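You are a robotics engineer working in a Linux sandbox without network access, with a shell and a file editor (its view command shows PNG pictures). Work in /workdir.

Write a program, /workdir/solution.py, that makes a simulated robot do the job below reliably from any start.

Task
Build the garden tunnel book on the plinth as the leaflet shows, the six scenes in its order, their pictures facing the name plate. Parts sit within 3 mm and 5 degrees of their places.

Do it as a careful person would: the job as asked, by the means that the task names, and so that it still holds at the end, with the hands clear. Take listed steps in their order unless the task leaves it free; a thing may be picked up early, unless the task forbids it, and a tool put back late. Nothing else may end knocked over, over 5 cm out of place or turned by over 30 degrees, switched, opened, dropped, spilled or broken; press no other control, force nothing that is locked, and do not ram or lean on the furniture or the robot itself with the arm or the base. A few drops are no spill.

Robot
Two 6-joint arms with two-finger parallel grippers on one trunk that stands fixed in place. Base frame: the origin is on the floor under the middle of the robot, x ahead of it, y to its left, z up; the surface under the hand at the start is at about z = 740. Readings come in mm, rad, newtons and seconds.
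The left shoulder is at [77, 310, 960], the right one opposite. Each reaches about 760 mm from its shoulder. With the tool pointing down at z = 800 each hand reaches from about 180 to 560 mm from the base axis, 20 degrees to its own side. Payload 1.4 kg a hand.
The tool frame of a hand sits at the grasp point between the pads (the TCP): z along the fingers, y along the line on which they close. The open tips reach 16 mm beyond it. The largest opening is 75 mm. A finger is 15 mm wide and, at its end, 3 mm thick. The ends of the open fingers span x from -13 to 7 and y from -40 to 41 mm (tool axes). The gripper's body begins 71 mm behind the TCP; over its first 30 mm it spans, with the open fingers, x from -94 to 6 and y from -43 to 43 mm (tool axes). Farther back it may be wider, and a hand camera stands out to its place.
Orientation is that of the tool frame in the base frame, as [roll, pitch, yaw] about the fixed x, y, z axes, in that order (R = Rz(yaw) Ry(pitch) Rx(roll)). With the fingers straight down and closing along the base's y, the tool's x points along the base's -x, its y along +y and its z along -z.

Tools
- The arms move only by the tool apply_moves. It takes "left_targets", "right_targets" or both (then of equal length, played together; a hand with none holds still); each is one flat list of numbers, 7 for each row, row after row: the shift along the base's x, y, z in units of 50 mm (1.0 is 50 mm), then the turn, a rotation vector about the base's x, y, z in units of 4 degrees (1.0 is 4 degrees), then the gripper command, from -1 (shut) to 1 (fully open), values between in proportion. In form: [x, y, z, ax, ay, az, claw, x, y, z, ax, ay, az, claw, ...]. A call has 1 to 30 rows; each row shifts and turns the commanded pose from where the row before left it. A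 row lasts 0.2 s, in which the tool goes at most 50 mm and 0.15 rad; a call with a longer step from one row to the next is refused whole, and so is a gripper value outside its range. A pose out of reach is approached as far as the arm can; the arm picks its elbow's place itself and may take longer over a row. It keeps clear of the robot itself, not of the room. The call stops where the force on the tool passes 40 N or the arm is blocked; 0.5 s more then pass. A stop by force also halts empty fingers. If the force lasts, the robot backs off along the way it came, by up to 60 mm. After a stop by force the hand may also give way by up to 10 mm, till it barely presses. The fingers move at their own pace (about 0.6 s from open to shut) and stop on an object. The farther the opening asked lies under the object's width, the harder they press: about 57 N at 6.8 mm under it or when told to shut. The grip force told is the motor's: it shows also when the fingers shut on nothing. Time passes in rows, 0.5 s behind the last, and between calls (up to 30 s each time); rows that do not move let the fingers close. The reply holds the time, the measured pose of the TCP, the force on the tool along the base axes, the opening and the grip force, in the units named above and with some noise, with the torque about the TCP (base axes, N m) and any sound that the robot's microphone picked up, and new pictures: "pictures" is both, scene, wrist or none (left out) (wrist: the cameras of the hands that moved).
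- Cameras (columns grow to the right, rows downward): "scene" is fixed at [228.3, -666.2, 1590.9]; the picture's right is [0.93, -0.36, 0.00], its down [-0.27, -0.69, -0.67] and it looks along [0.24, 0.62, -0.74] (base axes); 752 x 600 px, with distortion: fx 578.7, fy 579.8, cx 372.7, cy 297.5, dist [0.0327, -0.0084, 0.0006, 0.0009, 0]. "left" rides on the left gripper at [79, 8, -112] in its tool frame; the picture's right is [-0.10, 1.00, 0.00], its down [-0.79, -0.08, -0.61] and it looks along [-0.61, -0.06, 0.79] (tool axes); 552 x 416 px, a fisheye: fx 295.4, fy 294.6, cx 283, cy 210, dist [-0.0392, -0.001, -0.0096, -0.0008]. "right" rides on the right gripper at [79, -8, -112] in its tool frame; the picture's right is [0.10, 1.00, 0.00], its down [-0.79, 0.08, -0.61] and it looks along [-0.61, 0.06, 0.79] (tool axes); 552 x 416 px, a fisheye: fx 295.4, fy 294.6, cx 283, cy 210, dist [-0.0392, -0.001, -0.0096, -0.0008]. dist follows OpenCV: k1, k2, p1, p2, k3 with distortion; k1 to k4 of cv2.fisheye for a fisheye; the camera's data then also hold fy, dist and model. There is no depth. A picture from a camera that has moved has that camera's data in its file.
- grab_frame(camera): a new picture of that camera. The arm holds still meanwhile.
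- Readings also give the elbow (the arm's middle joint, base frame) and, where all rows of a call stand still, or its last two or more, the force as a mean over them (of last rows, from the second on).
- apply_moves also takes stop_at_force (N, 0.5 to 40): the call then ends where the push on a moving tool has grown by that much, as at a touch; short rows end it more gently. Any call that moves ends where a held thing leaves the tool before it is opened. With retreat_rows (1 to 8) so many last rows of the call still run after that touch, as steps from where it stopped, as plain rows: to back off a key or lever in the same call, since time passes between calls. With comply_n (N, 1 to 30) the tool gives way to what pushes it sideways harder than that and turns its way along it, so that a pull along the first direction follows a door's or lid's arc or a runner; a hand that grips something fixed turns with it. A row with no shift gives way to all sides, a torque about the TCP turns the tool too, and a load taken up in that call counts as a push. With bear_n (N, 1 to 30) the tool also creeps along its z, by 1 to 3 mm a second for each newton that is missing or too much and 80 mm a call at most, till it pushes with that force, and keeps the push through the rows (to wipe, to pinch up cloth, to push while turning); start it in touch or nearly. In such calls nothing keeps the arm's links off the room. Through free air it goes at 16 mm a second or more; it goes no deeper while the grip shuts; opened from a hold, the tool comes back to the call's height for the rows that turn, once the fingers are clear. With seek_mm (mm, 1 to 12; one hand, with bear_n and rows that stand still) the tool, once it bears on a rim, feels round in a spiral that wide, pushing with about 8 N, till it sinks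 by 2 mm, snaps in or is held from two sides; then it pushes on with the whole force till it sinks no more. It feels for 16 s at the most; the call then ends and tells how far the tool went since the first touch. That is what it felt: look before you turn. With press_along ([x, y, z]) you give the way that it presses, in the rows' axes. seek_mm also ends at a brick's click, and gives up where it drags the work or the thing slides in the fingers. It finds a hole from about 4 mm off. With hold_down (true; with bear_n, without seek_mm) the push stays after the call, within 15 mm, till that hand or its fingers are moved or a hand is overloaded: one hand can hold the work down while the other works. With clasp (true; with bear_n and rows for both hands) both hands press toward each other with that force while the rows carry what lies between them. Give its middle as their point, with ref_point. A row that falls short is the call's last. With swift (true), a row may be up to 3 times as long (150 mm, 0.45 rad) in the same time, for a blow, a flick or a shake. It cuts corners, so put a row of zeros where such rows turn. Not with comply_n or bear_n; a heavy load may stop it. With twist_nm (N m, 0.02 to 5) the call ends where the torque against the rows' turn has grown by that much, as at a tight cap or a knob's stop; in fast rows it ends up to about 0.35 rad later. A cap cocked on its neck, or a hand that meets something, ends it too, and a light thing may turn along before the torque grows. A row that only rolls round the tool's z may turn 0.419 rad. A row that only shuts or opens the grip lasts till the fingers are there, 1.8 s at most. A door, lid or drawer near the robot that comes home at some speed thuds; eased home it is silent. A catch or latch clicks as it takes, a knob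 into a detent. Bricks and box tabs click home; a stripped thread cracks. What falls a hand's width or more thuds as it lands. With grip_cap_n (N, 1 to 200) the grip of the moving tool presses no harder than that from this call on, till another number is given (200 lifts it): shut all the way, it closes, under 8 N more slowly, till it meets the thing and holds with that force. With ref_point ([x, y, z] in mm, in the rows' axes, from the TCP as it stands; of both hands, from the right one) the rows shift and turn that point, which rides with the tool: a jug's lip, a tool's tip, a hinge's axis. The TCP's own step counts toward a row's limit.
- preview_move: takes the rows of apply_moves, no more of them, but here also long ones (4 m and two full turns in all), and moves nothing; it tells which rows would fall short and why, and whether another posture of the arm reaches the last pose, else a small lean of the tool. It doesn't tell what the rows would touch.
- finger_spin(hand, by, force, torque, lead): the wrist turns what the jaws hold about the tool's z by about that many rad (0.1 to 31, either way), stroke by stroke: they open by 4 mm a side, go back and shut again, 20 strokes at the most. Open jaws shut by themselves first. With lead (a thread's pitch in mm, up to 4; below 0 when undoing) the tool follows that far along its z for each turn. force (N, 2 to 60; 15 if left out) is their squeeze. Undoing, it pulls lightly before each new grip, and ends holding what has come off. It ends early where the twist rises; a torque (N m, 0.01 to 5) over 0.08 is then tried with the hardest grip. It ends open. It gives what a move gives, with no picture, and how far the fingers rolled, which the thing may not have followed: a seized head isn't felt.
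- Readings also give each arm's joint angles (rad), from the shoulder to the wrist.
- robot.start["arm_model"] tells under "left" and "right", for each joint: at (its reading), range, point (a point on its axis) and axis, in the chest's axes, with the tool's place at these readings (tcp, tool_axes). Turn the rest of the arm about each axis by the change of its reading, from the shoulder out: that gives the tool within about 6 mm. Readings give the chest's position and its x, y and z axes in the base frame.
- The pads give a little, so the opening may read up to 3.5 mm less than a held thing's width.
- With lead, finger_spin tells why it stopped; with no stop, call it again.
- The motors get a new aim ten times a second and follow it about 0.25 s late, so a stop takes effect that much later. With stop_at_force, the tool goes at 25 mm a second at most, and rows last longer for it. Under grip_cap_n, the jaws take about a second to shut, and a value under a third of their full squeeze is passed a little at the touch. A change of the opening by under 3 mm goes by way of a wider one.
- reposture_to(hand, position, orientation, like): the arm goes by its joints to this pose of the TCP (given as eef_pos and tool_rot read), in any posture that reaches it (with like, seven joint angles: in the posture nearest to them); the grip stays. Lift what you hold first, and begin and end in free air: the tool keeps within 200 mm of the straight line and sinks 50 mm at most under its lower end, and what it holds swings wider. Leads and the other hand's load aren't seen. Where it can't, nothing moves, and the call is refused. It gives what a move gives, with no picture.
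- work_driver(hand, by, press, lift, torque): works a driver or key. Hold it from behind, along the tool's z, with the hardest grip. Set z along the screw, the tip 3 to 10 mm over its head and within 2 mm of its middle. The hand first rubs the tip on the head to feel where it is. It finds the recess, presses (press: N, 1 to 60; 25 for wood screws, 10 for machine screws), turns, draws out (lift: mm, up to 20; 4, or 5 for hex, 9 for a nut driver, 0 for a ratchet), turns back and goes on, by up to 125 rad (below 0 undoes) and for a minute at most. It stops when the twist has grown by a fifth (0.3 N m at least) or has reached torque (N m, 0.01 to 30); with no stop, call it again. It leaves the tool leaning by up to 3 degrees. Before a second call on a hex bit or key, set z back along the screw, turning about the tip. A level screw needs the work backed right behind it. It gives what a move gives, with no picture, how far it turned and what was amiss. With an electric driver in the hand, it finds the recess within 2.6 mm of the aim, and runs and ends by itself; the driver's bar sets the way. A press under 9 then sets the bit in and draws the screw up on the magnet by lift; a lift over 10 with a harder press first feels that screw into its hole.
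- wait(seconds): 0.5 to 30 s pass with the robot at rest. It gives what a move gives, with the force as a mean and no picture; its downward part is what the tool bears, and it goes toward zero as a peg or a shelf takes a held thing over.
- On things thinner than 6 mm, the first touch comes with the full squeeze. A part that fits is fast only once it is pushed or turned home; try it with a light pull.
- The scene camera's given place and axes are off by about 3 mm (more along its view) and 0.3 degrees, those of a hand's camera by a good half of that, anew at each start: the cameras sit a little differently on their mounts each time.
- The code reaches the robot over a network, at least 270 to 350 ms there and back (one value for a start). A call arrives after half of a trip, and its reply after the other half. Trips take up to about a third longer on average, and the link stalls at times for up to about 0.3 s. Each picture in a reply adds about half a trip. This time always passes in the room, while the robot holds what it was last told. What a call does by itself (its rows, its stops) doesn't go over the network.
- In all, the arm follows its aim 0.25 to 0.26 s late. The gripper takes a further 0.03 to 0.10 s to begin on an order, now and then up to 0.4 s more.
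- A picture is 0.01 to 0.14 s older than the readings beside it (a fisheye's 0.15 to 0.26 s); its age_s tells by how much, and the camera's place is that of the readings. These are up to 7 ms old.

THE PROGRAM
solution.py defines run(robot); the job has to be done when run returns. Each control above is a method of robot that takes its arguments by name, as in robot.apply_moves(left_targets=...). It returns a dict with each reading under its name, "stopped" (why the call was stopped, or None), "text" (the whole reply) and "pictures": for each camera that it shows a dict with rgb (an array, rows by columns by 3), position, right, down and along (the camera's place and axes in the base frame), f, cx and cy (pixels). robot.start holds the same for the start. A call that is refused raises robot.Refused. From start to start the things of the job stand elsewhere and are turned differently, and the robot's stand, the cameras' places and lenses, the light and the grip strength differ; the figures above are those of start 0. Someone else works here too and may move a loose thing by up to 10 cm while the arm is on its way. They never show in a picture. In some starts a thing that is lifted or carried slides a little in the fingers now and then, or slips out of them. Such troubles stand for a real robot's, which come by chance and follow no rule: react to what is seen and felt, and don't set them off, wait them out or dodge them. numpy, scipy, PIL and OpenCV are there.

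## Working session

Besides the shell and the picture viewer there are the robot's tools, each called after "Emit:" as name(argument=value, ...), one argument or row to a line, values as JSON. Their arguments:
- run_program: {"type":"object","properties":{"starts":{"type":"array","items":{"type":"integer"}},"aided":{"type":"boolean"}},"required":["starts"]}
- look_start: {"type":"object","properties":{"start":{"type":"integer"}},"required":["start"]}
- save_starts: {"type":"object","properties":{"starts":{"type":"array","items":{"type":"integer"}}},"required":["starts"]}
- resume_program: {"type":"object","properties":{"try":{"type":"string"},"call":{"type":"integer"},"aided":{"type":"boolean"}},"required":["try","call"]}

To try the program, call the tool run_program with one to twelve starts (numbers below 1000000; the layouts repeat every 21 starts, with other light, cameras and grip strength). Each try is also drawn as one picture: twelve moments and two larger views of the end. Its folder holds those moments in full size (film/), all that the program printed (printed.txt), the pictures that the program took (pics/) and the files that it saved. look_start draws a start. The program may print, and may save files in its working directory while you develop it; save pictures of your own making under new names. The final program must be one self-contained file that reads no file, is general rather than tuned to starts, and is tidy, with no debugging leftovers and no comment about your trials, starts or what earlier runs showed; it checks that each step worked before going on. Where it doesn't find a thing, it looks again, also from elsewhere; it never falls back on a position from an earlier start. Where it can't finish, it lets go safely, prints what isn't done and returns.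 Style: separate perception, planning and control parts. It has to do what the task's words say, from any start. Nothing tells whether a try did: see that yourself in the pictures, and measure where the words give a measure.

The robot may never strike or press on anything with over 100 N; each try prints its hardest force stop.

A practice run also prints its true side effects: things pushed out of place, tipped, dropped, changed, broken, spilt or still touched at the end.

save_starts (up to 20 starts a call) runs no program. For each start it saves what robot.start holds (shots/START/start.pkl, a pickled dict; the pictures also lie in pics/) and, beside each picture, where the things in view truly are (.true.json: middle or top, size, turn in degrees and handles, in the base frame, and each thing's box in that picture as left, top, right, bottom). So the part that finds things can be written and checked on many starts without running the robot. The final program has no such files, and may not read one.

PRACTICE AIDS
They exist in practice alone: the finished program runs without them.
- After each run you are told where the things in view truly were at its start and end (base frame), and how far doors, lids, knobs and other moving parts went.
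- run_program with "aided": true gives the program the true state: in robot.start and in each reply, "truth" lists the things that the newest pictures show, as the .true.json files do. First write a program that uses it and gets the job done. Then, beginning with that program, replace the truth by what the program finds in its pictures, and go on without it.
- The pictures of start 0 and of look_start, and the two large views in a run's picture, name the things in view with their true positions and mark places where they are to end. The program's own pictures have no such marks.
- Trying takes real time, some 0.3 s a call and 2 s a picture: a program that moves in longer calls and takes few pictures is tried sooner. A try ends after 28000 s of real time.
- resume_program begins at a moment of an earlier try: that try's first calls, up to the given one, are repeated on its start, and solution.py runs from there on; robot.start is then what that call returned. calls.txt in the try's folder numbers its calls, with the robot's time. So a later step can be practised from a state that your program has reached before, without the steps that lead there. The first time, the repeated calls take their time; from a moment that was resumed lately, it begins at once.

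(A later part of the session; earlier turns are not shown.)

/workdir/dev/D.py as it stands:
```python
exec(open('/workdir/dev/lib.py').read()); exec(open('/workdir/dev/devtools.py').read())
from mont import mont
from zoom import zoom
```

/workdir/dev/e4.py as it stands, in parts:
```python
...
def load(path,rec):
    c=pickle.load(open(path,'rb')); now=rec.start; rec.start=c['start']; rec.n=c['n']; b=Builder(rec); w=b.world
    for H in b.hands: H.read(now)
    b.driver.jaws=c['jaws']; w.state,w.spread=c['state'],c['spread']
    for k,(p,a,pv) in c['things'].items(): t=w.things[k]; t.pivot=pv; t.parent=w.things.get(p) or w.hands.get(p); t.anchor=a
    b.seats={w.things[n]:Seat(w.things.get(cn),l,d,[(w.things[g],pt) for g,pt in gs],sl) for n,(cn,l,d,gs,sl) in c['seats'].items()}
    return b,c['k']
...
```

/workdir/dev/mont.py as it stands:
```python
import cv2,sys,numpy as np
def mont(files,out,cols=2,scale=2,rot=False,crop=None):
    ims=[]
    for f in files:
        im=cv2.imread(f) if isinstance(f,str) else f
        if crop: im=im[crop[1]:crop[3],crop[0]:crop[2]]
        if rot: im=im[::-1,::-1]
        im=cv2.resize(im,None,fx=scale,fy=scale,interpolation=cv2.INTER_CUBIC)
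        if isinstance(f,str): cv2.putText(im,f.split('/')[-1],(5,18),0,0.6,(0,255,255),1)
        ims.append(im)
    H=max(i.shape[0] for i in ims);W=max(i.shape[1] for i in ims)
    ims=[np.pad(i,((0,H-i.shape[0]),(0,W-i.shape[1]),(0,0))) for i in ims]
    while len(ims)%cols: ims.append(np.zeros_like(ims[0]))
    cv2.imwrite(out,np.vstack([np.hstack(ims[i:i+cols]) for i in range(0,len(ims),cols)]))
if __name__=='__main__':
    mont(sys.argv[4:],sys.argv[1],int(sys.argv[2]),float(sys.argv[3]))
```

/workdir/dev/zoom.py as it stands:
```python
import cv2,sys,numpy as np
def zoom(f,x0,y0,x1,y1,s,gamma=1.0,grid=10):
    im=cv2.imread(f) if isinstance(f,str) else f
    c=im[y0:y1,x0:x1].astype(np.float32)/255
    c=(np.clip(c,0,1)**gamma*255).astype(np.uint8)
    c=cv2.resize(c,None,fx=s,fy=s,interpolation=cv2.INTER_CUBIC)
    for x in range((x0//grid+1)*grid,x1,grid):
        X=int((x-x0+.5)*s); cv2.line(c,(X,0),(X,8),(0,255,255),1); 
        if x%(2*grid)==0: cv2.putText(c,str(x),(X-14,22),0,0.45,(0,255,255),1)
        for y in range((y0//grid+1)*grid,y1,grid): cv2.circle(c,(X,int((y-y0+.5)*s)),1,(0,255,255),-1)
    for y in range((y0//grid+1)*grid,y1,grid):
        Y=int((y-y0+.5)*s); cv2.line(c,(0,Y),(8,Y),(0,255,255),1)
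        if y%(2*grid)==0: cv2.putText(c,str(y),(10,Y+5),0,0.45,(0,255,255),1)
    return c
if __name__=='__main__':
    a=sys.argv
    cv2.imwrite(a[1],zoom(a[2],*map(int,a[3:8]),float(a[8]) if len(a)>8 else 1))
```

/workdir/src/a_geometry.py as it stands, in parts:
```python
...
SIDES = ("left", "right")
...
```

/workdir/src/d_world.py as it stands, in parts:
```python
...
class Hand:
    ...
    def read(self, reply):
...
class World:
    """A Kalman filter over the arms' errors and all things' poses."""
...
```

```bash
cd /workdir/runs; sed -n 272,290p 014_start64/printed.txt | cut -c1-700; ls 014_start64 014_start64/film; tail -22 014_start64/calls.txt | cut -c1-200; echo; sed -n 266,296p 014_start63/printed.txt | cut -c1-420; sed -n 382,420p 014_start63/printed.txt | cut -c1-250
```

```text
== step 11 call 269 t 461.2 real 751 cpu 66
take roof right flip 0 tilt 10 lean 0
   look r roof plin 199/99 roof 745/83 BL 208/91 BR 420/61 W2 76/77 f 62/79 f 59/77
   aim [-0.33 -0.   38.8 ]
   look r roof plin 149/97 roof 622/77 BL 186/87 BR 276/86 W2 51/61 f 61/54 f 59/81
   aim [-0.17  0.25 -0.48]
   shut 23.50
   look r roof plin 178/98 roof 605/89 BL 191/90 BR 447/63 W2 65/68
   REPLY r t 486.10 F [-2.9 -0.8 -1.7] miss [ 110.3 -195.9   17.4    7.6    3.7   59.6] op 0.00 ['stopped in row 9 (right hand): the held thing left the tool; the commanded pose is now the measured one'] stopped in row 9 (right hand): the held thing left the tool; the commanded pose is now the measured one
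the right arm has stopped: stopped in row 9 (right hand): the held thing left the tool; the commanded pose is now the measured one; trying again
the roof has slipped out; trying again
the roof has slipped out; trying again
the roof has slipped out; trying again
the roof has slipped out
NOT DONE
calls 285 robot time 500.5 real 791
plinth [325.24   6.2  739.92  -0.03   0.12 -46.96]
roof [326.6    5.78 864.36  -0.    -0.11 -47.27]
crest [ 611.15 -227.48  748.25   -0.28    0.42  -91.71]
014_start64:
00.ck
01.ck
02.ck
03.ck
04.ck
05.ck
06.ck
07.ck
08.ck
09.ck
10.ck
11.ck
calls.txt
film
film.png
log.pkl
pics
printed.txt
solution.py
views.pkl

014_start64/film:
00_0s.png
01_35s.png
02_54s.png
03_85s.png
04_115s.png
05_151s.png
06_181s.png
07_225s.png
08_283s.png
09_348s.png
10_409s.png
11_501s.png
264 454.7 s grab_frame
265 456.0 s grab_frame
266 458.1 s apply_moves
267 459.6 s apply_moves
268 461.2 s apply_moves
269 461.6 s grab_frame
270 468.0 s apply_moves
271 468.4 s grab_frame
272 470.3 s apply_moves
273 471.8 s apply_moves
274 472.2 s grab_frame
275 474.9 s apply_moves
276 476.4 s apply_moves
277 477.7 s apply_moves
278 478.1 s grab_frame
279 483.4 s apply_moves
280 486.1 s apply_moves
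281 489.5 s apply_moves
282 494.1 s apply_moves
283 496.1 s apply_moves
284 498.4 s apply_moves
285 500.5 s apply_moves

take pink left flip 180 tilt 5 lean 0
   REPLY l t 372.60 F [-6.3  1.6 -1.1] miss [15.4 -3.   3.1 -0.4 -3.8 -0.3] op 20.00 ['stops so far: 1, the hardest at 40 N'] None
   REPLY l t 373.70 F [-6.3  0.4 -2.1] miss [17.5 -3.4  2.  -0.5 -4.1 -0.4] op 20.00 ['stops so far: 1, the hardest at 40 N'] None
   look l wall board BL 1024/76 pink 91/58 f 56/75 f 61/68
   aim [ 4.69 16.14 36.15]
   REPLY l t 375.80 F [-8.6  0.8 -2.6] miss [13.5 -1.6 -0.3 -0.3 -2.9 -0. ] op 20.00 ['stops so far: 1, the hardest at 40 N'] None
   look l wall board BL 1006/73 pink 84/61 f 56/80 f 63/79
   aim [ 3.04 12.87 23.45]
   REPLY l t 378.00 F [ 3.2 -1.  -1.6] miss [ 1.5 -0.1 -4.7 -0.  -0.5  0.1] op 20.00 ['stops so far: 1, the hardest at 40 N'] None
   look l wall board BL 958/80 pink 147/21 f 55/54 f 59/79
   aim [ 0.73  0.97 18.59]
   REPLY l t 380.20 F [-7.   0.6 -3.1] miss [ 1.   0.6  1.   0.  -0.2  0.1] op 20.00 ['stops so far: 1, the hardest at 40 N'] None
   look l wall board BL 914/78 pink 148/22 f 55/30 f 65/86
   aim [-0.39  0.77  1.63]
   REPLY l t 383.40 F [ 6.8 -0.7 -0.1] miss [-2.7  0.3 -1.3  0.2  0.6  0.2] op 1.40 ['stops so far: 1, the hardest at 40 N'] None
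   shut 1.40
   REPLY l t 384.90 F [ 2.1 -0.8 -3.3] miss [ 5.4 -1.8 -1.7 -0.2 -1.8 -0.1] op 1.20 ['stops so far: 1, the hardest at 40 N'] None
   REPLY l t 386.00 F [ 1.5  0.7 -2.9] miss [ -0.1  -0.  -12.   -0.    0.    0. ] op 1.20 ['left hand out of reach, approached as far as the arm can: row 1 (row 1: joint 4 at its end (1 is at the shoulder); short by 13.0 mm and 0.0 rad)', 'stops so far: 1, the hardest at 40 N'] None
   look l pink BL 910/76 pink 63/67
   REPLY r t 392.30 F [ 1.8 -0.9  1. ] miss [ 1.1 -1.  -0.3  0.4 -0.1  0.1] op 8.50 ['stops so far: 1, the hardest at 40 N'] None
   REPLY l t 393.40 F [ 3.7 -0.6 -1.6] miss [218.9 200.1 -70.8  -2.9   8.3 137.4] op 1.20 ['left hand out of reach, approached as far as the arm can: row 1 (row 1: joint 4 at its end (1 is at the shoulder); short by 13.0 mm and 0.0 rad)', 'stops so far: 1, the hardest at 40 N'] None
the left hand has not got to its place; trying again
   REPLY l t 394.50 F [ 2.8 -1.2 -1.8] miss [212.3 201.6 -58.1  -2.6   8.2 137.6] op 1.20 ['left hand out of reach, approached as far as the arm can: row 1 (row 1: joint 4 at its end (1 is at the shoulder); short by 24.0 mm and 0.017 rad)', 'stops so far: 1, the hardest at 40 N'] None
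the left hand has not got to its place; trying again
   REPLY l t 395.70 F [ 3.5 -0.2 -1.1] miss [204.6 201.5 -33.8  -3.5   7.8 137.5] op 1.20 ['left hand out of reach, approached as far as the arm can: row 1 (row 1: joint 4 at its end (1 is at the shoulder); short by 13.0 mm and 0.0 rad)', 'stops so far: 1, the hardest at 40 N'] None
the left hand has not got to its place; trying again
   REPLY l t 397.00 F [ 4.5 -0.1  0.1] miss [193.9 202.6  13.2  -7.5   6.6 137.2] op 1.20 ['left hand out of reach, approached as far as the arm can: row 2 (row 2: joint 4 at its end (1 is at the shoulder); short by 13.0 mm and 0.017 rad)', 'stops so far: 1, the hardest at 40 N'] None
the left hand has not got to its place; trying again
   REPLY l t 403.10 F [ 1.8 -2.2  0.5] miss [-21.    2.7  -0.3   3.2  -3.6   0.7] op 1.20 ['stops so far: 1, the hardest at 40 N'] None
   REPLY r t 406.50 F [ 0.1 -0.5 -0.6] miss [-1.6 -0.9 -0.5 -0.4  0.  -0.3] op 75.00 ['stops so far: 1, the hardest at 40 N'] None
   look r pink plin 231/98 BL 351/66 BR 252/69 W1 162/83 W2 190/78 blue 52/89 yell 25/82 pink 171/72 crea 64/67 f 91/61 f 90/78
take roof right flip 180 tilt 10 lean 0
   REPLY r t 507.40 F [ 3.1 -0.4  0.6] miss [ 0.2  3.1 83.4 -0.2  0.8  1.5] op 47.60 ['stops so far: 1, the hardest at 40 N'] None
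   REPLY r t 509.40 F [0.  0.2 1.1] miss [ 1.  -0.4  2.8 -0.1  0.4  0.2] op 47.60 ['stops so far: 1, the hardest at 40 N'] None
   look r roof roof 750/90 cres 59/59 BR 238/88 f 89/81 f 59/79
   aim [-1.73 -5.35 38.18]
   REPLY r t 511.40 F [-0.9 -0.6  1. ] miss [-1.5 -0.3 -0.7 -0.2 -0.1  0. ] op 47.60 ['stops so far: 1, the hardest at 40 N'] None
   REPLY r t 512.90 F [0.2 0.8 1.4] miss [-0.4 -1.1 -0.  -0.2 -0.1 -0.1] op 47.60 ['stops so far: 1, the hardest at 40 N'] None
   look r roof roof 639/88 cres 51/55 BR 221/92 f 89/51 f 60/56
   aim [-0.04  0.38  0.02]
   REPLY r t 515.70 F [ 0.3  0.9 -0.1] miss [ 0.4  1.  -1.1  0.2  0.2 -0.1] op 29.00 ['stops so far: 1, the hardest at 40 N'] None
   shut 29.00
   REPLY r t 517.10 F [0.3 0.1 0.4] miss [ 0.   0.2  0.  -0.1 -0.   0.1] op 47.80 ['stops so far: 1, the hardest at 40 N'] None
the fingers have missed the roof; trying again
take roof right flip 180 tilt 10 lean 0
   REPLY r t 520.90 F [ 0.9 -0.1  0.4] miss [ 0.9 -0.1  0.9  0.2 -0.1 -0.3] op 47.80 ['stops so far: 1, the hardest at 40 N'] None
   look r roof roof 757/90 cres 59/54 BR 231/90 f 89/81 f 59/77
   aim [-2.6  -4.58 36.43]
   REPLY r t 522.80 F [0.3 0.2 1.3] miss [ 1.1  0.5  1.3  0.  -0.  -0.1] op 47.80 ['stops so far: 1, the hardest at 40 N'] None
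   REPLY r t 524.30 F [-0.1  0.6  1.8] miss [-0.7 -0.6 -0.9  0.  -0.  -0.2] op 47.80 ['stops so far: 1, the hardest at 40 N'] None
   look r roof roof 633/88 cres 51/46 BR 229/90 f 89/56 f 60/58
   aim [ 0.36  0.43 -0.74]
   REPLY r t 527.10 F [-1.8  0.9 -0.4] miss [-0.1  0.  -1.4  0.1  0.2  0.1] op 29.00 ['stops so far: 1, the hardest at 40 N'] None
   shut 29.00
   REPLY r t 528.60 F [-0.5 -0.3  0.2] miss [ 0.1  0.   0.1 -0.1 -0.  -0. ] op 48.10 ['stops so far: 1, the hardest at 40 N'] None
the fingers have missed the roof; trying again
take roof right flip 180 tilt 10 lean 0
   REPLY r t 532.30 F [ 0.1 -0.1  0.5] miss [-0.5 -0.2  0.1  0.1  0.1 -0.1] op 48.10 ['stops so far: 1, the hardest at 40 N'] None
   look r roof roof 751/90 cres 59/54 BR 240/90 f 89/80 f 58/79
   aim [-0.84 -4.43 35.64]
   REPLY r t 534.50 F [-0.8 -0.3  2.6] miss [-0.1  0.4  0.5  0.1  0.1  0.1] op 48.10 ['stops so far: 1, the hardest at 40 N'] None
   REPLY r t 536.00 F [ 0.  -1.6  1.4] miss [ 0.2  0.9 -0.   0.  -0.3  0.2] op 48.10 ['stops so far: 1, the hardest at 40 N'] None
   look r roof roof 636/88 cres 51/44 BR 226/90 f 89/57 f 60/58
   aim [-0.08 -0.3   0.11]
   REPLY r t 539.00 F [-0.2  0.4  1.2] miss [-0.3 -0.1 -0.6 -0.2  0.1  0.1] op 23.50 ['stops so far: 1, the hardest at 40 N'] None
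   shut 23.50
   REPLY r t 540.30 F [ 0.6  0.4 -1.6] miss [-0.2 -0.2 -2.5  0.1  0.1 -0.1] op 23.50 ['stops so far: 1, the hardest at 40 N'] None
   REPLY r t 541.50 F [ 0.1 -0.3 -1.8] miss [ 0.1  0.5  0.4 -0.   0.1  0.1] op 23.50 ['stops so far: 1, the hardest at 40 N'] None
   look r roof roof 622/88 cres 57/46 BR 259/91
   REPLY r t 547.20 F [ 0.2 -0.6  0.2] miss [-0.9 -1.   3.8  0.3 -0.   0.1] op 23.50 ['stops so far: 1, the hardest at 40 N'] None
```

```bash
cd /workdir; cat > dev/t20.py <<'E'
exec(open('/workdir/dev/D.py').read())
L=pickle.load(open('runs/014_start64/log.pkl','rb'))
for tag,r in L[-12:]:
    print(r['n'],r['call'],r['time_s'],r['right_eef_pos'],r['right_opening'],r['right_gripper_force'],r['right_ft_force'],{k:v for k,v in r['kw'].items() if 'targ' not in k})
    if 'right_targets' in r['kw']: print((np.reshape(r['kw']['right_targets'],(-1,7))*[50,50,50,4,4,4,1]).round(1))
    if r['stopped']: print(r['text'])
E
python dev/t20.py | cut -c1-400; grep -h "in hand" runs/014_start*/printed.txt | sed 's/.*in hand//' | awk '{gsub(/[][]/,""); if ($1*$1>9||$3*$3>9||$5*$5>9) print}' | head -80
```

```text
274 grab_frame 471.8 [452.8, -284.5, 770.2] 48.2 0.0 [-0.5, -0.4, 1.7] {'camera': 'right'}
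275 apply_moves 474.9 [453.2, -285.5, 770.3] 23.5 30.4 [-0.2, 0.1, 2.0] {'grip_cap_n': 30}
[[ 0.  0.  0.  0.  0.  0. -1.]
 [ 0.  0.  0.  0.  0.  0. -1.]]
276 apply_moves 476.4 [453.6, -285.0, 777.4] 23.5 30.3 [0.2, -0.7, -2.5] {}
[[ 0.  -0.   3.4 -0.   0.  -0.  -1. ]
 [ 0.  -0.   3.4 -0.   0.  -0.  -1. ]
 [ 0.  -0.   3.4 -0.   0.  -0.  -1. ]]
277 apply_moves 477.7 [452.8, -285.1, 789.1] 23.5 30.3 [0.5, -0.1, -1.5] {}
[[ 0.   0.  12.1 -0.  -0.   0.  -1. ]
 [ 0.   0.   0.   0.   0.   0.  -1. ]]
278 grab_frame 477.7 [452.8, -285.1, 789.1] 23.5 30.3 [0.5, -0.1, -1.5] {'camera': 'right'}
279 apply_moves 483.4 [453.2, -285.1, 789.5] 23.5 30.1 [-0.1, 0.0, -1.4] {}
280 apply_moves 486.1 [424.0, -197.1, 904.6] 0.0 0.1 [-2.9, -0.8, -1.7] {}
[[  0.    0.   36.1  -0.   -0.   -0.   -1. ]
 [  0.    0.   36.    0.    0.    0.   -1. ]
 [  0.   -0.   36.    0.    0.    0.   -1. ]
 [  0.    0.    0.    0.    0.    0.   -1. ]
 [ -7.8  27.4   2.4  -0.5   1.7  -6.4  -1. ]
 [ -9.4  26.5   1.8  -0.7   1.5  -6.4  -1. ]
 [ -8.5  22.3   1.   -0.7   1.   -5.5  -1. ]
 [-11.8  29.1   0.6  -1.1   1.1  -7.3  -1. ]
 [-12.4  28.1  -0.3  -1.3   0.7  -7.3  -1. ]
 [-12.9  27.   -0.4  -1.3   0.3  -7.3  -1. ]
 [-13.2  25.8   0.8  -1.4  -0.1  -7.3  -1. ]
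 [-13.6  24.4  -0.1  -1.4  -0.5  -7.3  -1. ]
 [-13.8  22.8  -1.   -1.3  -0.9  -7.2  -1. ]
 [-14.   21.2  -1.9  -1.2  -1.3  -7.2  -1. ]
 [-14.2  19.5  -1.   -1.1  -1.7  -7.1  -1. ]
 [ -7.9   9.8  -0.3  -0.5  -1.   -3.5  -1. ]
 [  0.    0.    0.    0.    0.    0.   -1. ]
 [ -0.    0.  -12.    0.    0.    0.   -1. ]
 [  0.    0.    0.    0.    0.    0.   -1. ]]
time_s: 486.1
left_eef_pos: [270.0, 355.5, 950.9]
left_tool_rot: [-3.14, -0.052, 3.14]
left_ft_force: [1.2, -0.3, 0.3]
left_wrist_torque: [-0.02, 0.01, -0.01]
left_opening: 75.0
left_gripper_force: 0.1
left_joint angles: [-0.209, 0.01, 0.0, 1.941, 1.241, 1.58, -0.209]
left_elbow: [81.9, 305.1, 1224.1]
right_eef_pos: [424.0, -197.1, 904.6]
right_tool_rot: [3.095, 0.051, -2.958]
right_ft_force: [-2.9, -0.8, -1.7]
right_wrist_torque: [0.0, -0.01, -0.02]
right_opening: 0.0
right_gripper_force: 0.1
right_joint angles: [0.248, 0.557, 0.0, 1.401, 1.129, 1.527, 0.066]
right_elbow: [214.9, -260.8, 1184.1]
right joints allow a turn about the tool's z of: [2.094, -2.094]
chest position: [-0.1, 0.1, 960.1]
chest axes: [[1.0, 0.0001, 0.0], [-0.0001, 1.0, 0.0], [0.0, 0.0, 1.0]]
stopped in row 9 (right hand): the held thing left the tool; the commanded pose is now the measured one
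281 apply_moves 489.5 [312.5, -2.0, 887.7] 0.0 0.1 [-0.7, -0.1, 1.7] {}
[[-11.1  28.5   0.4  -1.1   0.9  -7.3  -1. ]
 [-12.7  27.3  -0.4  -1.2   0.6  -7.3  -1. ]
 [-13.1  26.2   0.2  -1.3   0.2  -7.3  -1. ]
 [-13.4  24.9   0.5  -1.3  -0.2  -7.2  -1. ]
 [-13.7  23.4  -0.3  -1.3  -0.6  -7.2  -1. ]
 [-13.9  21.9  -1.1  -1.3  -1.   -7.2  -1. ]
 [-14.   20.2  -2.   -1.2  -1.4  -7.1  -1. ]
 [-14.2  18.5  -2.7  -1.   -1.7  -7.1  -1. ]
 [ -4.3   5.1  -0.2  -0.2  -0.5  -1.7  -1. ]
 [  0.    0.    0.    0.    0.    0.   -1. ]
 [  0.    0.  -12.    0.    0.    0.   -1. ]
 [  0.    0.    0.    0.    0.    0.   -1. ]]
282 apply_moves 494.1 [312.4, -2.1, 887.4] 0.0 0.1 [0.3, 0.1, 0.8] {}
283 apply_moves 496.1 [314.2, -1.9, 886.8] 0.0 0.1 [-0.8, 0.5, 0.7] {}
[[  0.    0.   12.    0.    0.   -0.   -1. ]
 [  0.    0.    0.    0.    0.    0.   -1. ]
 [  1.1   0.8  -0.6  -0.1  -0.1  -0.9  -1. ]
 [  0.    0.    0.    0.    0.    0.   -1. ]
 [ -0.    0.  -12.    0.    0.    0.   -1. ]
 [  0.    0.    0.    0.    0.    0.   -1. ]]
284 apply_moves 498.4 [313.7, -0.9, 887.1] 0.0 0.0 [-1.0, -0.3, -0.2] {}
[[  0.    0.   12.    0.    0.   -0.   -1. ]
 [  0.    0.    0.    0.    0.    0.   -1. ]
 [ -0.7   0.6   0.    0.    0.1   0.3  -1. ]
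 [  0.    0.    0.    0.    0.    0.   -1. ]
 [  0.   -0.  -12.    0.    0.    0.   -1. ]
 [  0.    0.    0.    0.    0.    0.   -1. ]]
285 apply_moves 500.5 [314.1, -1.9, 887.2] 0.0 0.1 [0.0, 0.2, 0.1] {}
[[  0.    0.1  12.    0.    0.    0.   -1. ]
 [  0.    0.    0.    0.    0.    0.   -1. ]
 [ -0.2  -0.4  -0.3   0.1   0.2   0.2  -1. ]
 [  0.    0.    0.    0.    0.    0.   -1. ]
 [ -0.    0.  -12.    0.    0.    0.   -1. ]
 [  0.    0.    0.    0.    0.    0.   -1. ]]
  0.96 -0.03  3.49  0.16 -0.7  -0.04
  1.08 -0.    3.19  0.12 -1.01 -0.02
  0.9   0.07 -3.56  0.08  0.68 -0.01
  0.81  0.07 -3.58  0.04  0.49  0.02
  0.73  0.06 -3.66 -0.    0.41  0.03
  0.68  0.05 -3.69 -0.07 -0.24  0.03
  0.71  0.03 -3.69 -0.12 -0.27  0.06
  0.7   0.07  3.55  0.12  0.26 -0.14
  0.63  0.06  3.67  0.15  0.21 -0.14
  0.55  0.05  3.81  0.17  0.17 -0.13
  0.5   0.05  3.71  0.15  0.33 -0.13
  0.4   0.03  3.81  0.15 -0.04 -0.09
 -2.17  0.02 -2.5   0.77 -5.27 -0.03
 -2.2   0.03 -2.5   0.77 -5.3  -0.06
 -2.18  0.03 -2.56  0.78 -5.29 -0.07
 -2.18  0.03 -2.57  0.77 -5.3  -0.07
 -2.14  0.02 -2.54  0.76 -5.5  -0.09
 -2.01  0.03 -2.97  0.83 -5.66 -0.09
 -0.49 -0.05  3.03  0.56  0.7   0.03
 -0.14  0.11  4.74  0.76 -0.09  0.29
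 -0.08  0.08  4.68  0.68 -0.08  0.29
 -0.06  0.06  4.67  0.63 -0.08  0.29
  0.08  0.05  4.6   0.55 -0.13  0.32
  0.2   0.03  4.5   0.4  -0.07  0.31
  0.17  0.02 -3.66  0.23 -0.78  0.27
  0.15 -0.02 -3.7   0.12 -0.79  0.19
  0.14 -0.07 -3.78  0.08 -0.79  0.13
  0.12 -0.08 -3.83  0.06 -0.8   0.11
  0.13 -0.1  -3.84  0.04 -0.8   0.09
 -0.02 -0.1  -3.81  0.02 -0.75  0.08
  0.05 -0.08 -3.56  0.08 -0.82  0.1 
  0.47 -0.01 -7.93  0.03 -1.78 -0.13
  0.47 -0.04 -7.96  0.01 -1.74 -0.18
  0.49 -0.04 -7.9   0.01 -1.73 -0.2 
  0.51 -0.04 -7.34 -0.01 -2.09 -0.23
  0.55 -0.04 -7.76 -0.02 -1.9  -0.24
  0.25  0.17 -3.82 -0.05 -0.76 -0.16
  0.24  0.17 -3.84 -0.04 -0.79 -0.17
  0.24  0.17 -3.84 -0.04 -0.8  -0.17
  0.26  0.17 -3.86 -0.02 -0.83 -0.17
  0.24  0.18 -3.88 -0.08 -0.77 -0.17
 -0.16  0.19  3.15  0.59  0.24 -0.08
 -0.2   0.18  3.95  0.6   0.55 -0.09
```

```bash
cd /workdir; cat > dev/t20.py <<'E'
exec(open('/workdir/dev/D.py').read())
import glob
L=pickle.load(open('runs/014_start63/log.pkl','rb'))
print(L[0][1]['arm_model']['left']['range'])
for tag,r in L[203:228]:
    if r['call']=='apply_moves' and 'left_targets' in r['kw']: print(r['n'],r['time_s'],r['left_eef_pos'],r['left_joint angles'],r['left_ft_force'],r['left_wrist_torque'])
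for d in sorted(glob.glob('runs/014_*')):
    c=pickle.load(open(sorted(glob.glob(d+'/*.ck'))[-1],'rb')); w=World(c['start']); L=pickle.load(open(d+'/log.pkl','rb'))
    for H in w.hands.values():
        J=np.array([r[H.side+'_joint angles'] for t,r in L[1:]])
        print(d[-2:],H.side,c['state'][H.rows][[0,1,2,3,4,5,12,13,14]],'max',J.max(0),'min',J.min(0))
E
python dev/t20.py | cut -c1-400
```

```text
[[-2.58309, 3.01942], [-1.53589, 2.05949], [0.0, 0.0], [0.03491, 3.05433], [-1.53589, 1.53589], [0.03491, 3.10669], [-2.05949, 2.05949]]
205 372.6 [584.5, 199.8, 868.8] [0.124, 1.105, 0.0, 0.581, 1.367, 1.625, 1.695] [-6.3, 1.6, -1.1] [-0.03, -0.31, 0.01]
206 373.7 [586.6, 199.4, 867.7] [0.124, 1.114, 0.0, 0.571, 1.365, 1.623, 1.695] [-6.3, 0.4, -2.1] [-0.05, -0.36, 0.0]
208 375.8 [582.8, 202.1, 854.6] [0.12, 1.134, 0.0, 0.578, 1.367, 1.627, 1.698] [-8.6, 0.8, -2.6] [-0.08, -0.6, 0.01]
210 378.0 [570.5, 204.8, 850.1] [0.119, 1.121, 0.0, 0.621, 1.386, 1.627, 1.698] [3.2, -1.0, -1.6] [-0.09, -0.63, 0.03]
212 380.2 [569.8, 206.0, 832.2] [0.117, 1.161, 0.0, 0.613, 1.379, 1.628, 1.698] [-7.0, 0.6, -3.1] [-0.08, -0.68, -0.01]
214 383.4 [567.1, 206.3, 830.9] [0.117, 1.159, 0.0, 0.623, 1.382, 1.63, 1.703] [6.8, -0.7, -0.1] [-0.03, -0.43, -0.06]
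215 384.9 [573.2, 204.6, 839.3] [0.119, 1.152, 0.0, 0.602, 1.379, 1.63, 1.702] [2.1, -0.8, -3.3] [-0.08, -0.79, 0.01]
216 386.0 [573.1, 204.6, 839.3] [0.119, 1.152, 0.0, 0.602, 1.379, 1.63, 1.702] [1.5, 0.7, -2.9] [-0.1, -0.77, 0.02]
219 393.4 [569.8, 205.9, 864.2] [0.117, 1.086, 0.0, 0.632, 1.395, 1.628, 1.702] [3.7, -0.6, -1.6] [-0.09, -0.7, 0.01]
220 394.5 [562.8, 207.4, 876.5] [0.115, 1.04, 0.0, 0.672, 1.407, 1.628, 1.702] [2.8, -1.2, -1.8] [-0.07, -0.62, 0.03]
221 395.7 [554.9, 207.3, 900.6] [0.117, 0.965, 0.0, 0.716, 1.422, 1.628, 1.703] [3.5, -0.2, -1.1] [-0.04, -0.54, -0.01]
222 397.0 [544.0, 208.4, 947.4] [0.119, 0.836, 0.0, 0.77, 1.442, 1.628, 1.703] [4.5, -0.1, 0.1] [-0.03, -0.4, -0.01]
223 403.1 [328.9, 8.5, 933.7] [0.843, 0.506, 0.0, 1.358, 1.11, 1.62, 0.026] [1.8, -2.2, 0.5] [0.0, -0.01, 0.03]
227 410.9 [350.2, 3.6, 927.8] [0.791, 0.581, 0.0, 1.264, 1.126, 1.548, -0.035] [-3.1, 2.9, -1.4] [0.0, -0.04, 0.02]
63 left [ 0.21  0.73  0.22  3.35  1.17  0.16  0.23 -0.55  1.29] max [0.94 1.24 0.   2.05 1.44 1.73 1.77] min [-0.23 -0.03  0.    0.46  0.5   0.77 -1.87]
63 right [ 0.2   0.53 -0.23  0.02 -2.51  1.19  0.49  0.2   0.1 ] max [0.99 1.26 0.   2.48 1.49 1.8  1.61] min [-0.63 -0.55  0.    0.56  0.16  0.83 -1.8 ]
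64 left [-0.56  0.91 -0.66 -2.66 -1.03 -1.29  0.19 -0.49  0.52] max [0.9  1.21 0.   2.04 1.5  1.85 1.61] min [-0.37  0.01  0.    0.54  0.66  0.81 -1.62]
64 right [ 0.6  -0.41  0.06 -3.25  1.38 -1.84  0.59 -0.1   0.37] max [1.05 1.13 0.   2.55 1.41 1.79 1.92] min [-0.45 -0.57  0.    0.59  0.21  0.76 -1.65]
66 left [ 1.44  1.4  -1.01 -2.62 -0.93 -2.8   0.27 -0.45  0.12] max [0.92 1.22 0.   1.98 1.45 1.75 1.74] min [-0.26 -0.02  0.    0.52  0.87  1.4  -1.51]
66 right [-1.81 -0.76  0.82 -1.76 -1.02 -1.58  0.63 -0.49  0.37] max [1.06 1.07 0.   2.57 1.42 1.8  0.34] min [-0.65 -0.66  0.    0.84  0.22  0.81 -1.77]
68 left [ 1.    0.73 -0.27 -2.59  0.63  3.51  0.29 -0.05  0.3 ] max [0.95 1.27 0.   2.   1.4  1.82 1.51] min [-0.32  0.02  0.    0.4   0.68  1.38 -1.61]
68 right [-0.06  0.17 -0.78  1.6   2.25 -1.01  0.21  0.16  0.23] max [1.09 0.85 0.   2.57 1.42 1.8  0.32] min [-0.47 -0.64  0.    0.8   0.11  0.75 -1.74]
71 left [ 0.71  0.46 -0.23 -2.35 -1.96  1.59  0.01  0.3   0.29] max [0.97 1.19 0.   2.06 1.46 1.77 1.55] min [-0.23 -0.02  0.    0.55  0.6   0.81 -1.73]
71 right [-0.98  0.14  0.18  1.41 -1.2   2.15  0.46  0.05  0.43] max [1.08 1.31 0.   2.48 1.41 1.83 1.92] min [-0.55 -0.53  0.    0.46  0.12  0.8  -1.67]
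78 left [-1.54  0.78 -0.06  0.66  1.06  0.34  0.3  -0.06  0.13] max [1.   1.18 0.   2.1  1.44 2.08 1.6 ] min [-0.38 -0.01  0.    0.53  0.18  0.78 -1.68]
78 right [ 1.88  0.4  -1.41 -5.12  0.3   1.11  0.23  0.6   0.01] max [0.84 1.35 0.   2.5  1.51 1.76 1.86] min [-0.26 -0.5   0.    0.31  0.25  0.8  -1.79]
```

```bash
cd /workdir; ls runs/014_start63/film; cat > dev/t20.py <<'E'
exec(open('/workdir/dev/D.py').read())
import glob
for d in sorted(glob.glob('runs/014_*')):
    L=pickle.load(open(d+'/log.pkl','rb'))
    for tag,r in L[1:]:
        for s in SIDES:
            if r['call']=='apply_moves' and s+'_targets' in r['kw'] and tag!=1 and (np.linalg.norm(r[s+'_wrist_torque'][:2])>0.25 and r[s+'_opening']>19 or r[s+'_joint angles'][4]>1.43): print(d[-2:],tag,s[0],r['n'],r[s+'_eef_pos'],r[s+'_joint angles'],r[s+'_ft_force'],r[s+'_wrist_torque'],r[s+'_opening'])
E
python dev/t20.py | cut -c1-200
```

```text
00_0s.png
01_29s.png
02_55s.png
03_83s.png
04_112s.png
05_147s.png
06_199s.png
07_259s.png
08_325s.png
09_407s.png
10_507s.png
11_620s.png
63 9 l 205 [584.5, 199.8, 868.8] [0.124, 1.105, 0.0, 0.581, 1.367, 1.625, 1.695] [-6.3, 1.6, -1.1] [-0.03, -0.31, 0.01] 20.0
63 9 l 206 [586.6, 199.4, 867.7] [0.124, 1.114, 0.0, 0.571, 1.365, 1.623, 1.695] [-6.3, 0.4, -2.1] [-0.05, -0.36, 0.0] 20.0
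63 9 l 208 [582.8, 202.1, 854.6] [0.12, 1.134, 0.0, 0.578, 1.367, 1.627, 1.698] [-8.6, 0.8, -2.6] [-0.08, -0.6, 0.01] 20.0
63 9 l 210 [570.5, 204.8, 850.1] [0.119, 1.121, 0.0, 0.621, 1.386, 1.627, 1.698] [3.2, -1.0, -1.6] [-0.09, -0.63, 0.03] 20.0
63 9 l 212 [569.8, 206.0, 832.2] [0.117, 1.161, 0.0, 0.613, 1.379, 1.628, 1.698] [-7.0, 0.6, -3.1] [-0.08, -0.68, -0.01] 20.0
63 9 l 222 [544.0, 208.4, 947.4] [0.119, 0.836, 0.0, 0.77, 1.442, 1.628, 1.703] [4.5, -0.1, 0.1] [-0.03, -0.4, -0.01] 1.2
63 10 r 260 [392.9, -8.4, 958.8] [0.768, 0.766, 0.0, 0.833, 1.491, 1.47, -1.086] [3.7, 4.0, 1.2] [-0.06, 0.0, -0.05] 1.4
64 6 l 122 [518.5, 321.7, 864.8] [-0.007, 0.958, 0.0, 0.867, 1.442, 1.421, -1.595] [0.5, 0.7, 1.0] [0.03, 0.08, 0.03] 20.0
64 9 l 206 [564.1, 315.4, 865.4] [-0.002, 1.124, 0.0, 0.539, 1.499, 1.395, -1.604] [-1.5, -0.2, 0.9] [-0.03, -0.01, 0.0] 20.5
64 9 l 208 [555.2, 324.4, 842.7] [-0.014, 1.138, 0.0, 0.606, 1.468, 1.412, -1.604] [-6.2, -0.6, -0.6] [-0.01, 0.0, 0.03] 20.5
64 9 l 210 [563.6, 322.2, 848.2] [-0.01, 1.141, 0.0, 0.576, 1.459, 1.414, -1.597] [1.8, -0.1, 0.0] [-0.02, 0.0, 0.02] 20.5
64 9 l 216 [563.9, 318.2, 831.4] [-0.003, 1.194, 0.0, 0.541, 1.464, 1.41, -1.592] [4.5, 0.0, 0.8] [0.02, 0.05, -0.01] 1.2
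64 9 l 217 [565.5, 317.9, 842.1] [-0.002, 1.147, 0.0, 0.592, 1.435, 1.41, -1.592] [-1.6, 0.2, -0.2] [0.0, -0.01, -0.05] 1.2
64 9 l 218 [565.6, 317.9, 842.3] [-0.002, 1.145, 0.0, 0.592, 1.435, 1.41, -1.592] [-1.1, 0.5, -1.3] [0.01, 0.01, 0.01] 1.2
66 6 l 121 [507.3, 191.5, 861.6] [0.208, 0.956, 0.0, 0.881, 1.447, 1.744, 1.735] [0.8, 0.0, 0.3] [0.01, 0.01, -0.01] 20.2
66 6 l 137 [509.9, 194.6, 862.3] [0.199, 0.963, 0.0, 0.864, 1.452, 1.744, 1.726] [0.0, 1.0, 0.7] [0.01, 0.0, -0.02] 20.2
71 9 l 213 [540.3, 234.9, 860.4] [0.204, 1.047, 0.0, 0.721, 1.461, 1.513, -1.669] [-6.2, 2.0, 0.3] [0.02, 0.04, -0.02] 20.0
78 0 l 5 [431.2, 54.8, 953.6] [0.609, 0.702, 0.0, 0.963, 1.311, 1.487, -0.621] [6.8, -0.4, -0.4] [-0.05, 0.26, 0.27] 74.6
78 0 r 7 [507.0, -330.6, 955.9] [-0.052, 0.757, 0.0, 0.855, 1.449, 1.384, -1.087] [-4.4, 0.1, -1.3] [0.01, 0.0, -0.03] 75.0
78 8 r 183 [348.8, -56.3, 954.6] [0.733, 0.618, 0.0, 1.115, 1.464, 1.47, -0.719] [-4.4, -2.8, -1.8] [0.02, -0.04, -0.07] 1.4
78 9 l 203 [533.6, 306.8, 898.9] [-0.044, 0.944, 0.0, 0.75, 1.436, 1.737, 1.26] [-4.9, -1.2, -1.1] [-0.01, 0.02, -0.01] 21.1
78 10 r 236 [557.8, -97.4, 848.3] [0.349, 1.223, 0.0, 0.419, 1.456, 1.705, 1.789] [5.5, 2.2, -0.7] [0.01, 0.1, 0.01] 21.1
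78 10 r 243 [551.0, -101.8, 809.3] [0.344, 1.354, 0.0, 0.309, 1.51, 1.7, 1.792] [0.7, 1.1, -1.9] [0.04, 0.04, 0.03] 21.1
```

```bash
cd /workdir; cat > dev/t20.py <<'E'
exec(open('/workdir/dev/D.py').read())
L=pickle.load(open('runs/014_start63/log.pkl','rb'))
ims=[cv2.resize(r['pictures']['left']['rgb'][::-1,::-1,::-1],None,fx=1.5,fy=1.5) for t,r in L[205:219] if r['call']=='grab_frame' and 'left' in r['pictures']]
ims.append(cv2.imread('runs/014_start63/film/09_407s.png'))
mont(ims,'dev/v/a.png',3,1)
for t,r in L[200:224]: print(r['n'],r['call'],r['left_elbow'],r['right_eef_pos'],r['right_elbow'])
E
python dev/t20.py | cut -c1-200
```

```text
200 grab_frame [129.9, 292.9, 1218.9] [345.4, 11.5, 844.7] [174.9, -162.0, 1170.9]
201 grab_frame [129.9, 292.9, 1218.9] [345.4, 11.5, 844.7] [174.9, -162.0, 1170.9]
202 apply_moves [129.9, 292.9, 1218.9] [345.6, 11.5, 845.1] [174.9, -163.1, 1171.1]
203 apply_moves [129.9, 292.9, 1218.9] [345.4, 11.5, 887.7] [168.9, -169.8, 1177.0]
204 grab_frame [129.9, 292.9, 1218.9] [345.4, 11.5, 887.7] [168.9, -169.8, 1177.0]
205 apply_moves [314.0, 268.0, 1078.9] [345.7, 11.8, 888.3] [168.9, -169.8, 1177.0]
206 apply_moves [315.0, 267.9, 1077.0] [345.7, 11.8, 888.4] [168.9, -169.8, 1177.0]
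207 grab_frame [315.0, 267.9, 1077.0] [345.7, 11.8, 888.4] [168.9, -169.8, 1177.0]
208 apply_moves [316.9, 269.1, 1072.1] [345.7, 11.8, 888.5] [168.9, -169.8, 1177.0]
209 grab_frame [316.9, 269.1, 1072.1] [345.7, 11.8, 888.5] [168.9, -169.8, 1177.0]
210 apply_moves [316.0, 268.9, 1075.0] [345.7, 11.8, 888.6] [169.2, -169.9, 1177.9]
211 grab_frame [316.0, 268.9, 1075.0] [345.7, 11.8, 888.6] [169.2, -169.9, 1177.9]
212 apply_moves [320.1, 269.1, 1064.9] [345.7, 11.9, 888.6] [169.2, -169.9, 1177.9]
213 grab_frame [320.1, 269.1, 1064.9] [345.7, 11.9, 888.6] [169.2, -169.9, 1177.9]
214 apply_moves [320.0, 269.1, 1066.0] [345.8, 11.9, 888.7] [169.2, -169.9, 1177.9]
215 apply_moves [318.9, 268.9, 1068.0] [345.8, 11.9, 888.8] [169.2, -169.9, 1177.9]
216 apply_moves [318.9, 268.9, 1068.0] [345.8, 11.9, 888.8] [169.2, -169.9, 1177.9]
217 grab_frame [318.9, 268.9, 1068.0] [345.8, 11.9, 888.8] [169.2, -169.9, 1177.9]
218 apply_moves [318.9, 268.9, 1068.0] [285.7, -364.3, 949.2] [87.9, -306.1, 1223.8]
219 apply_moves [312.0, 270.1, 1083.0] [285.5, -364.3, 949.0] [87.9, -306.1, 1223.8]
220 apply_moves [305.9, 271.0, 1093.9] [285.5, -364.3, 949.0] [87.9, -306.1, 1223.8]
221 apply_moves [295.1, 271.8, 1110.0] [285.4, -364.3, 949.0] [87.9, -306.1, 1223.8]
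222 apply_moves [273.9, 274.0, 1137.0] [285.4, -364.3, 949.0] [87.9, -306.1, 1223.8]
223 apply_moves [158.0, 189.9, 1190.9] [285.2, -364.2, 949.0] [86.9, -306.0, 1223.9]
```

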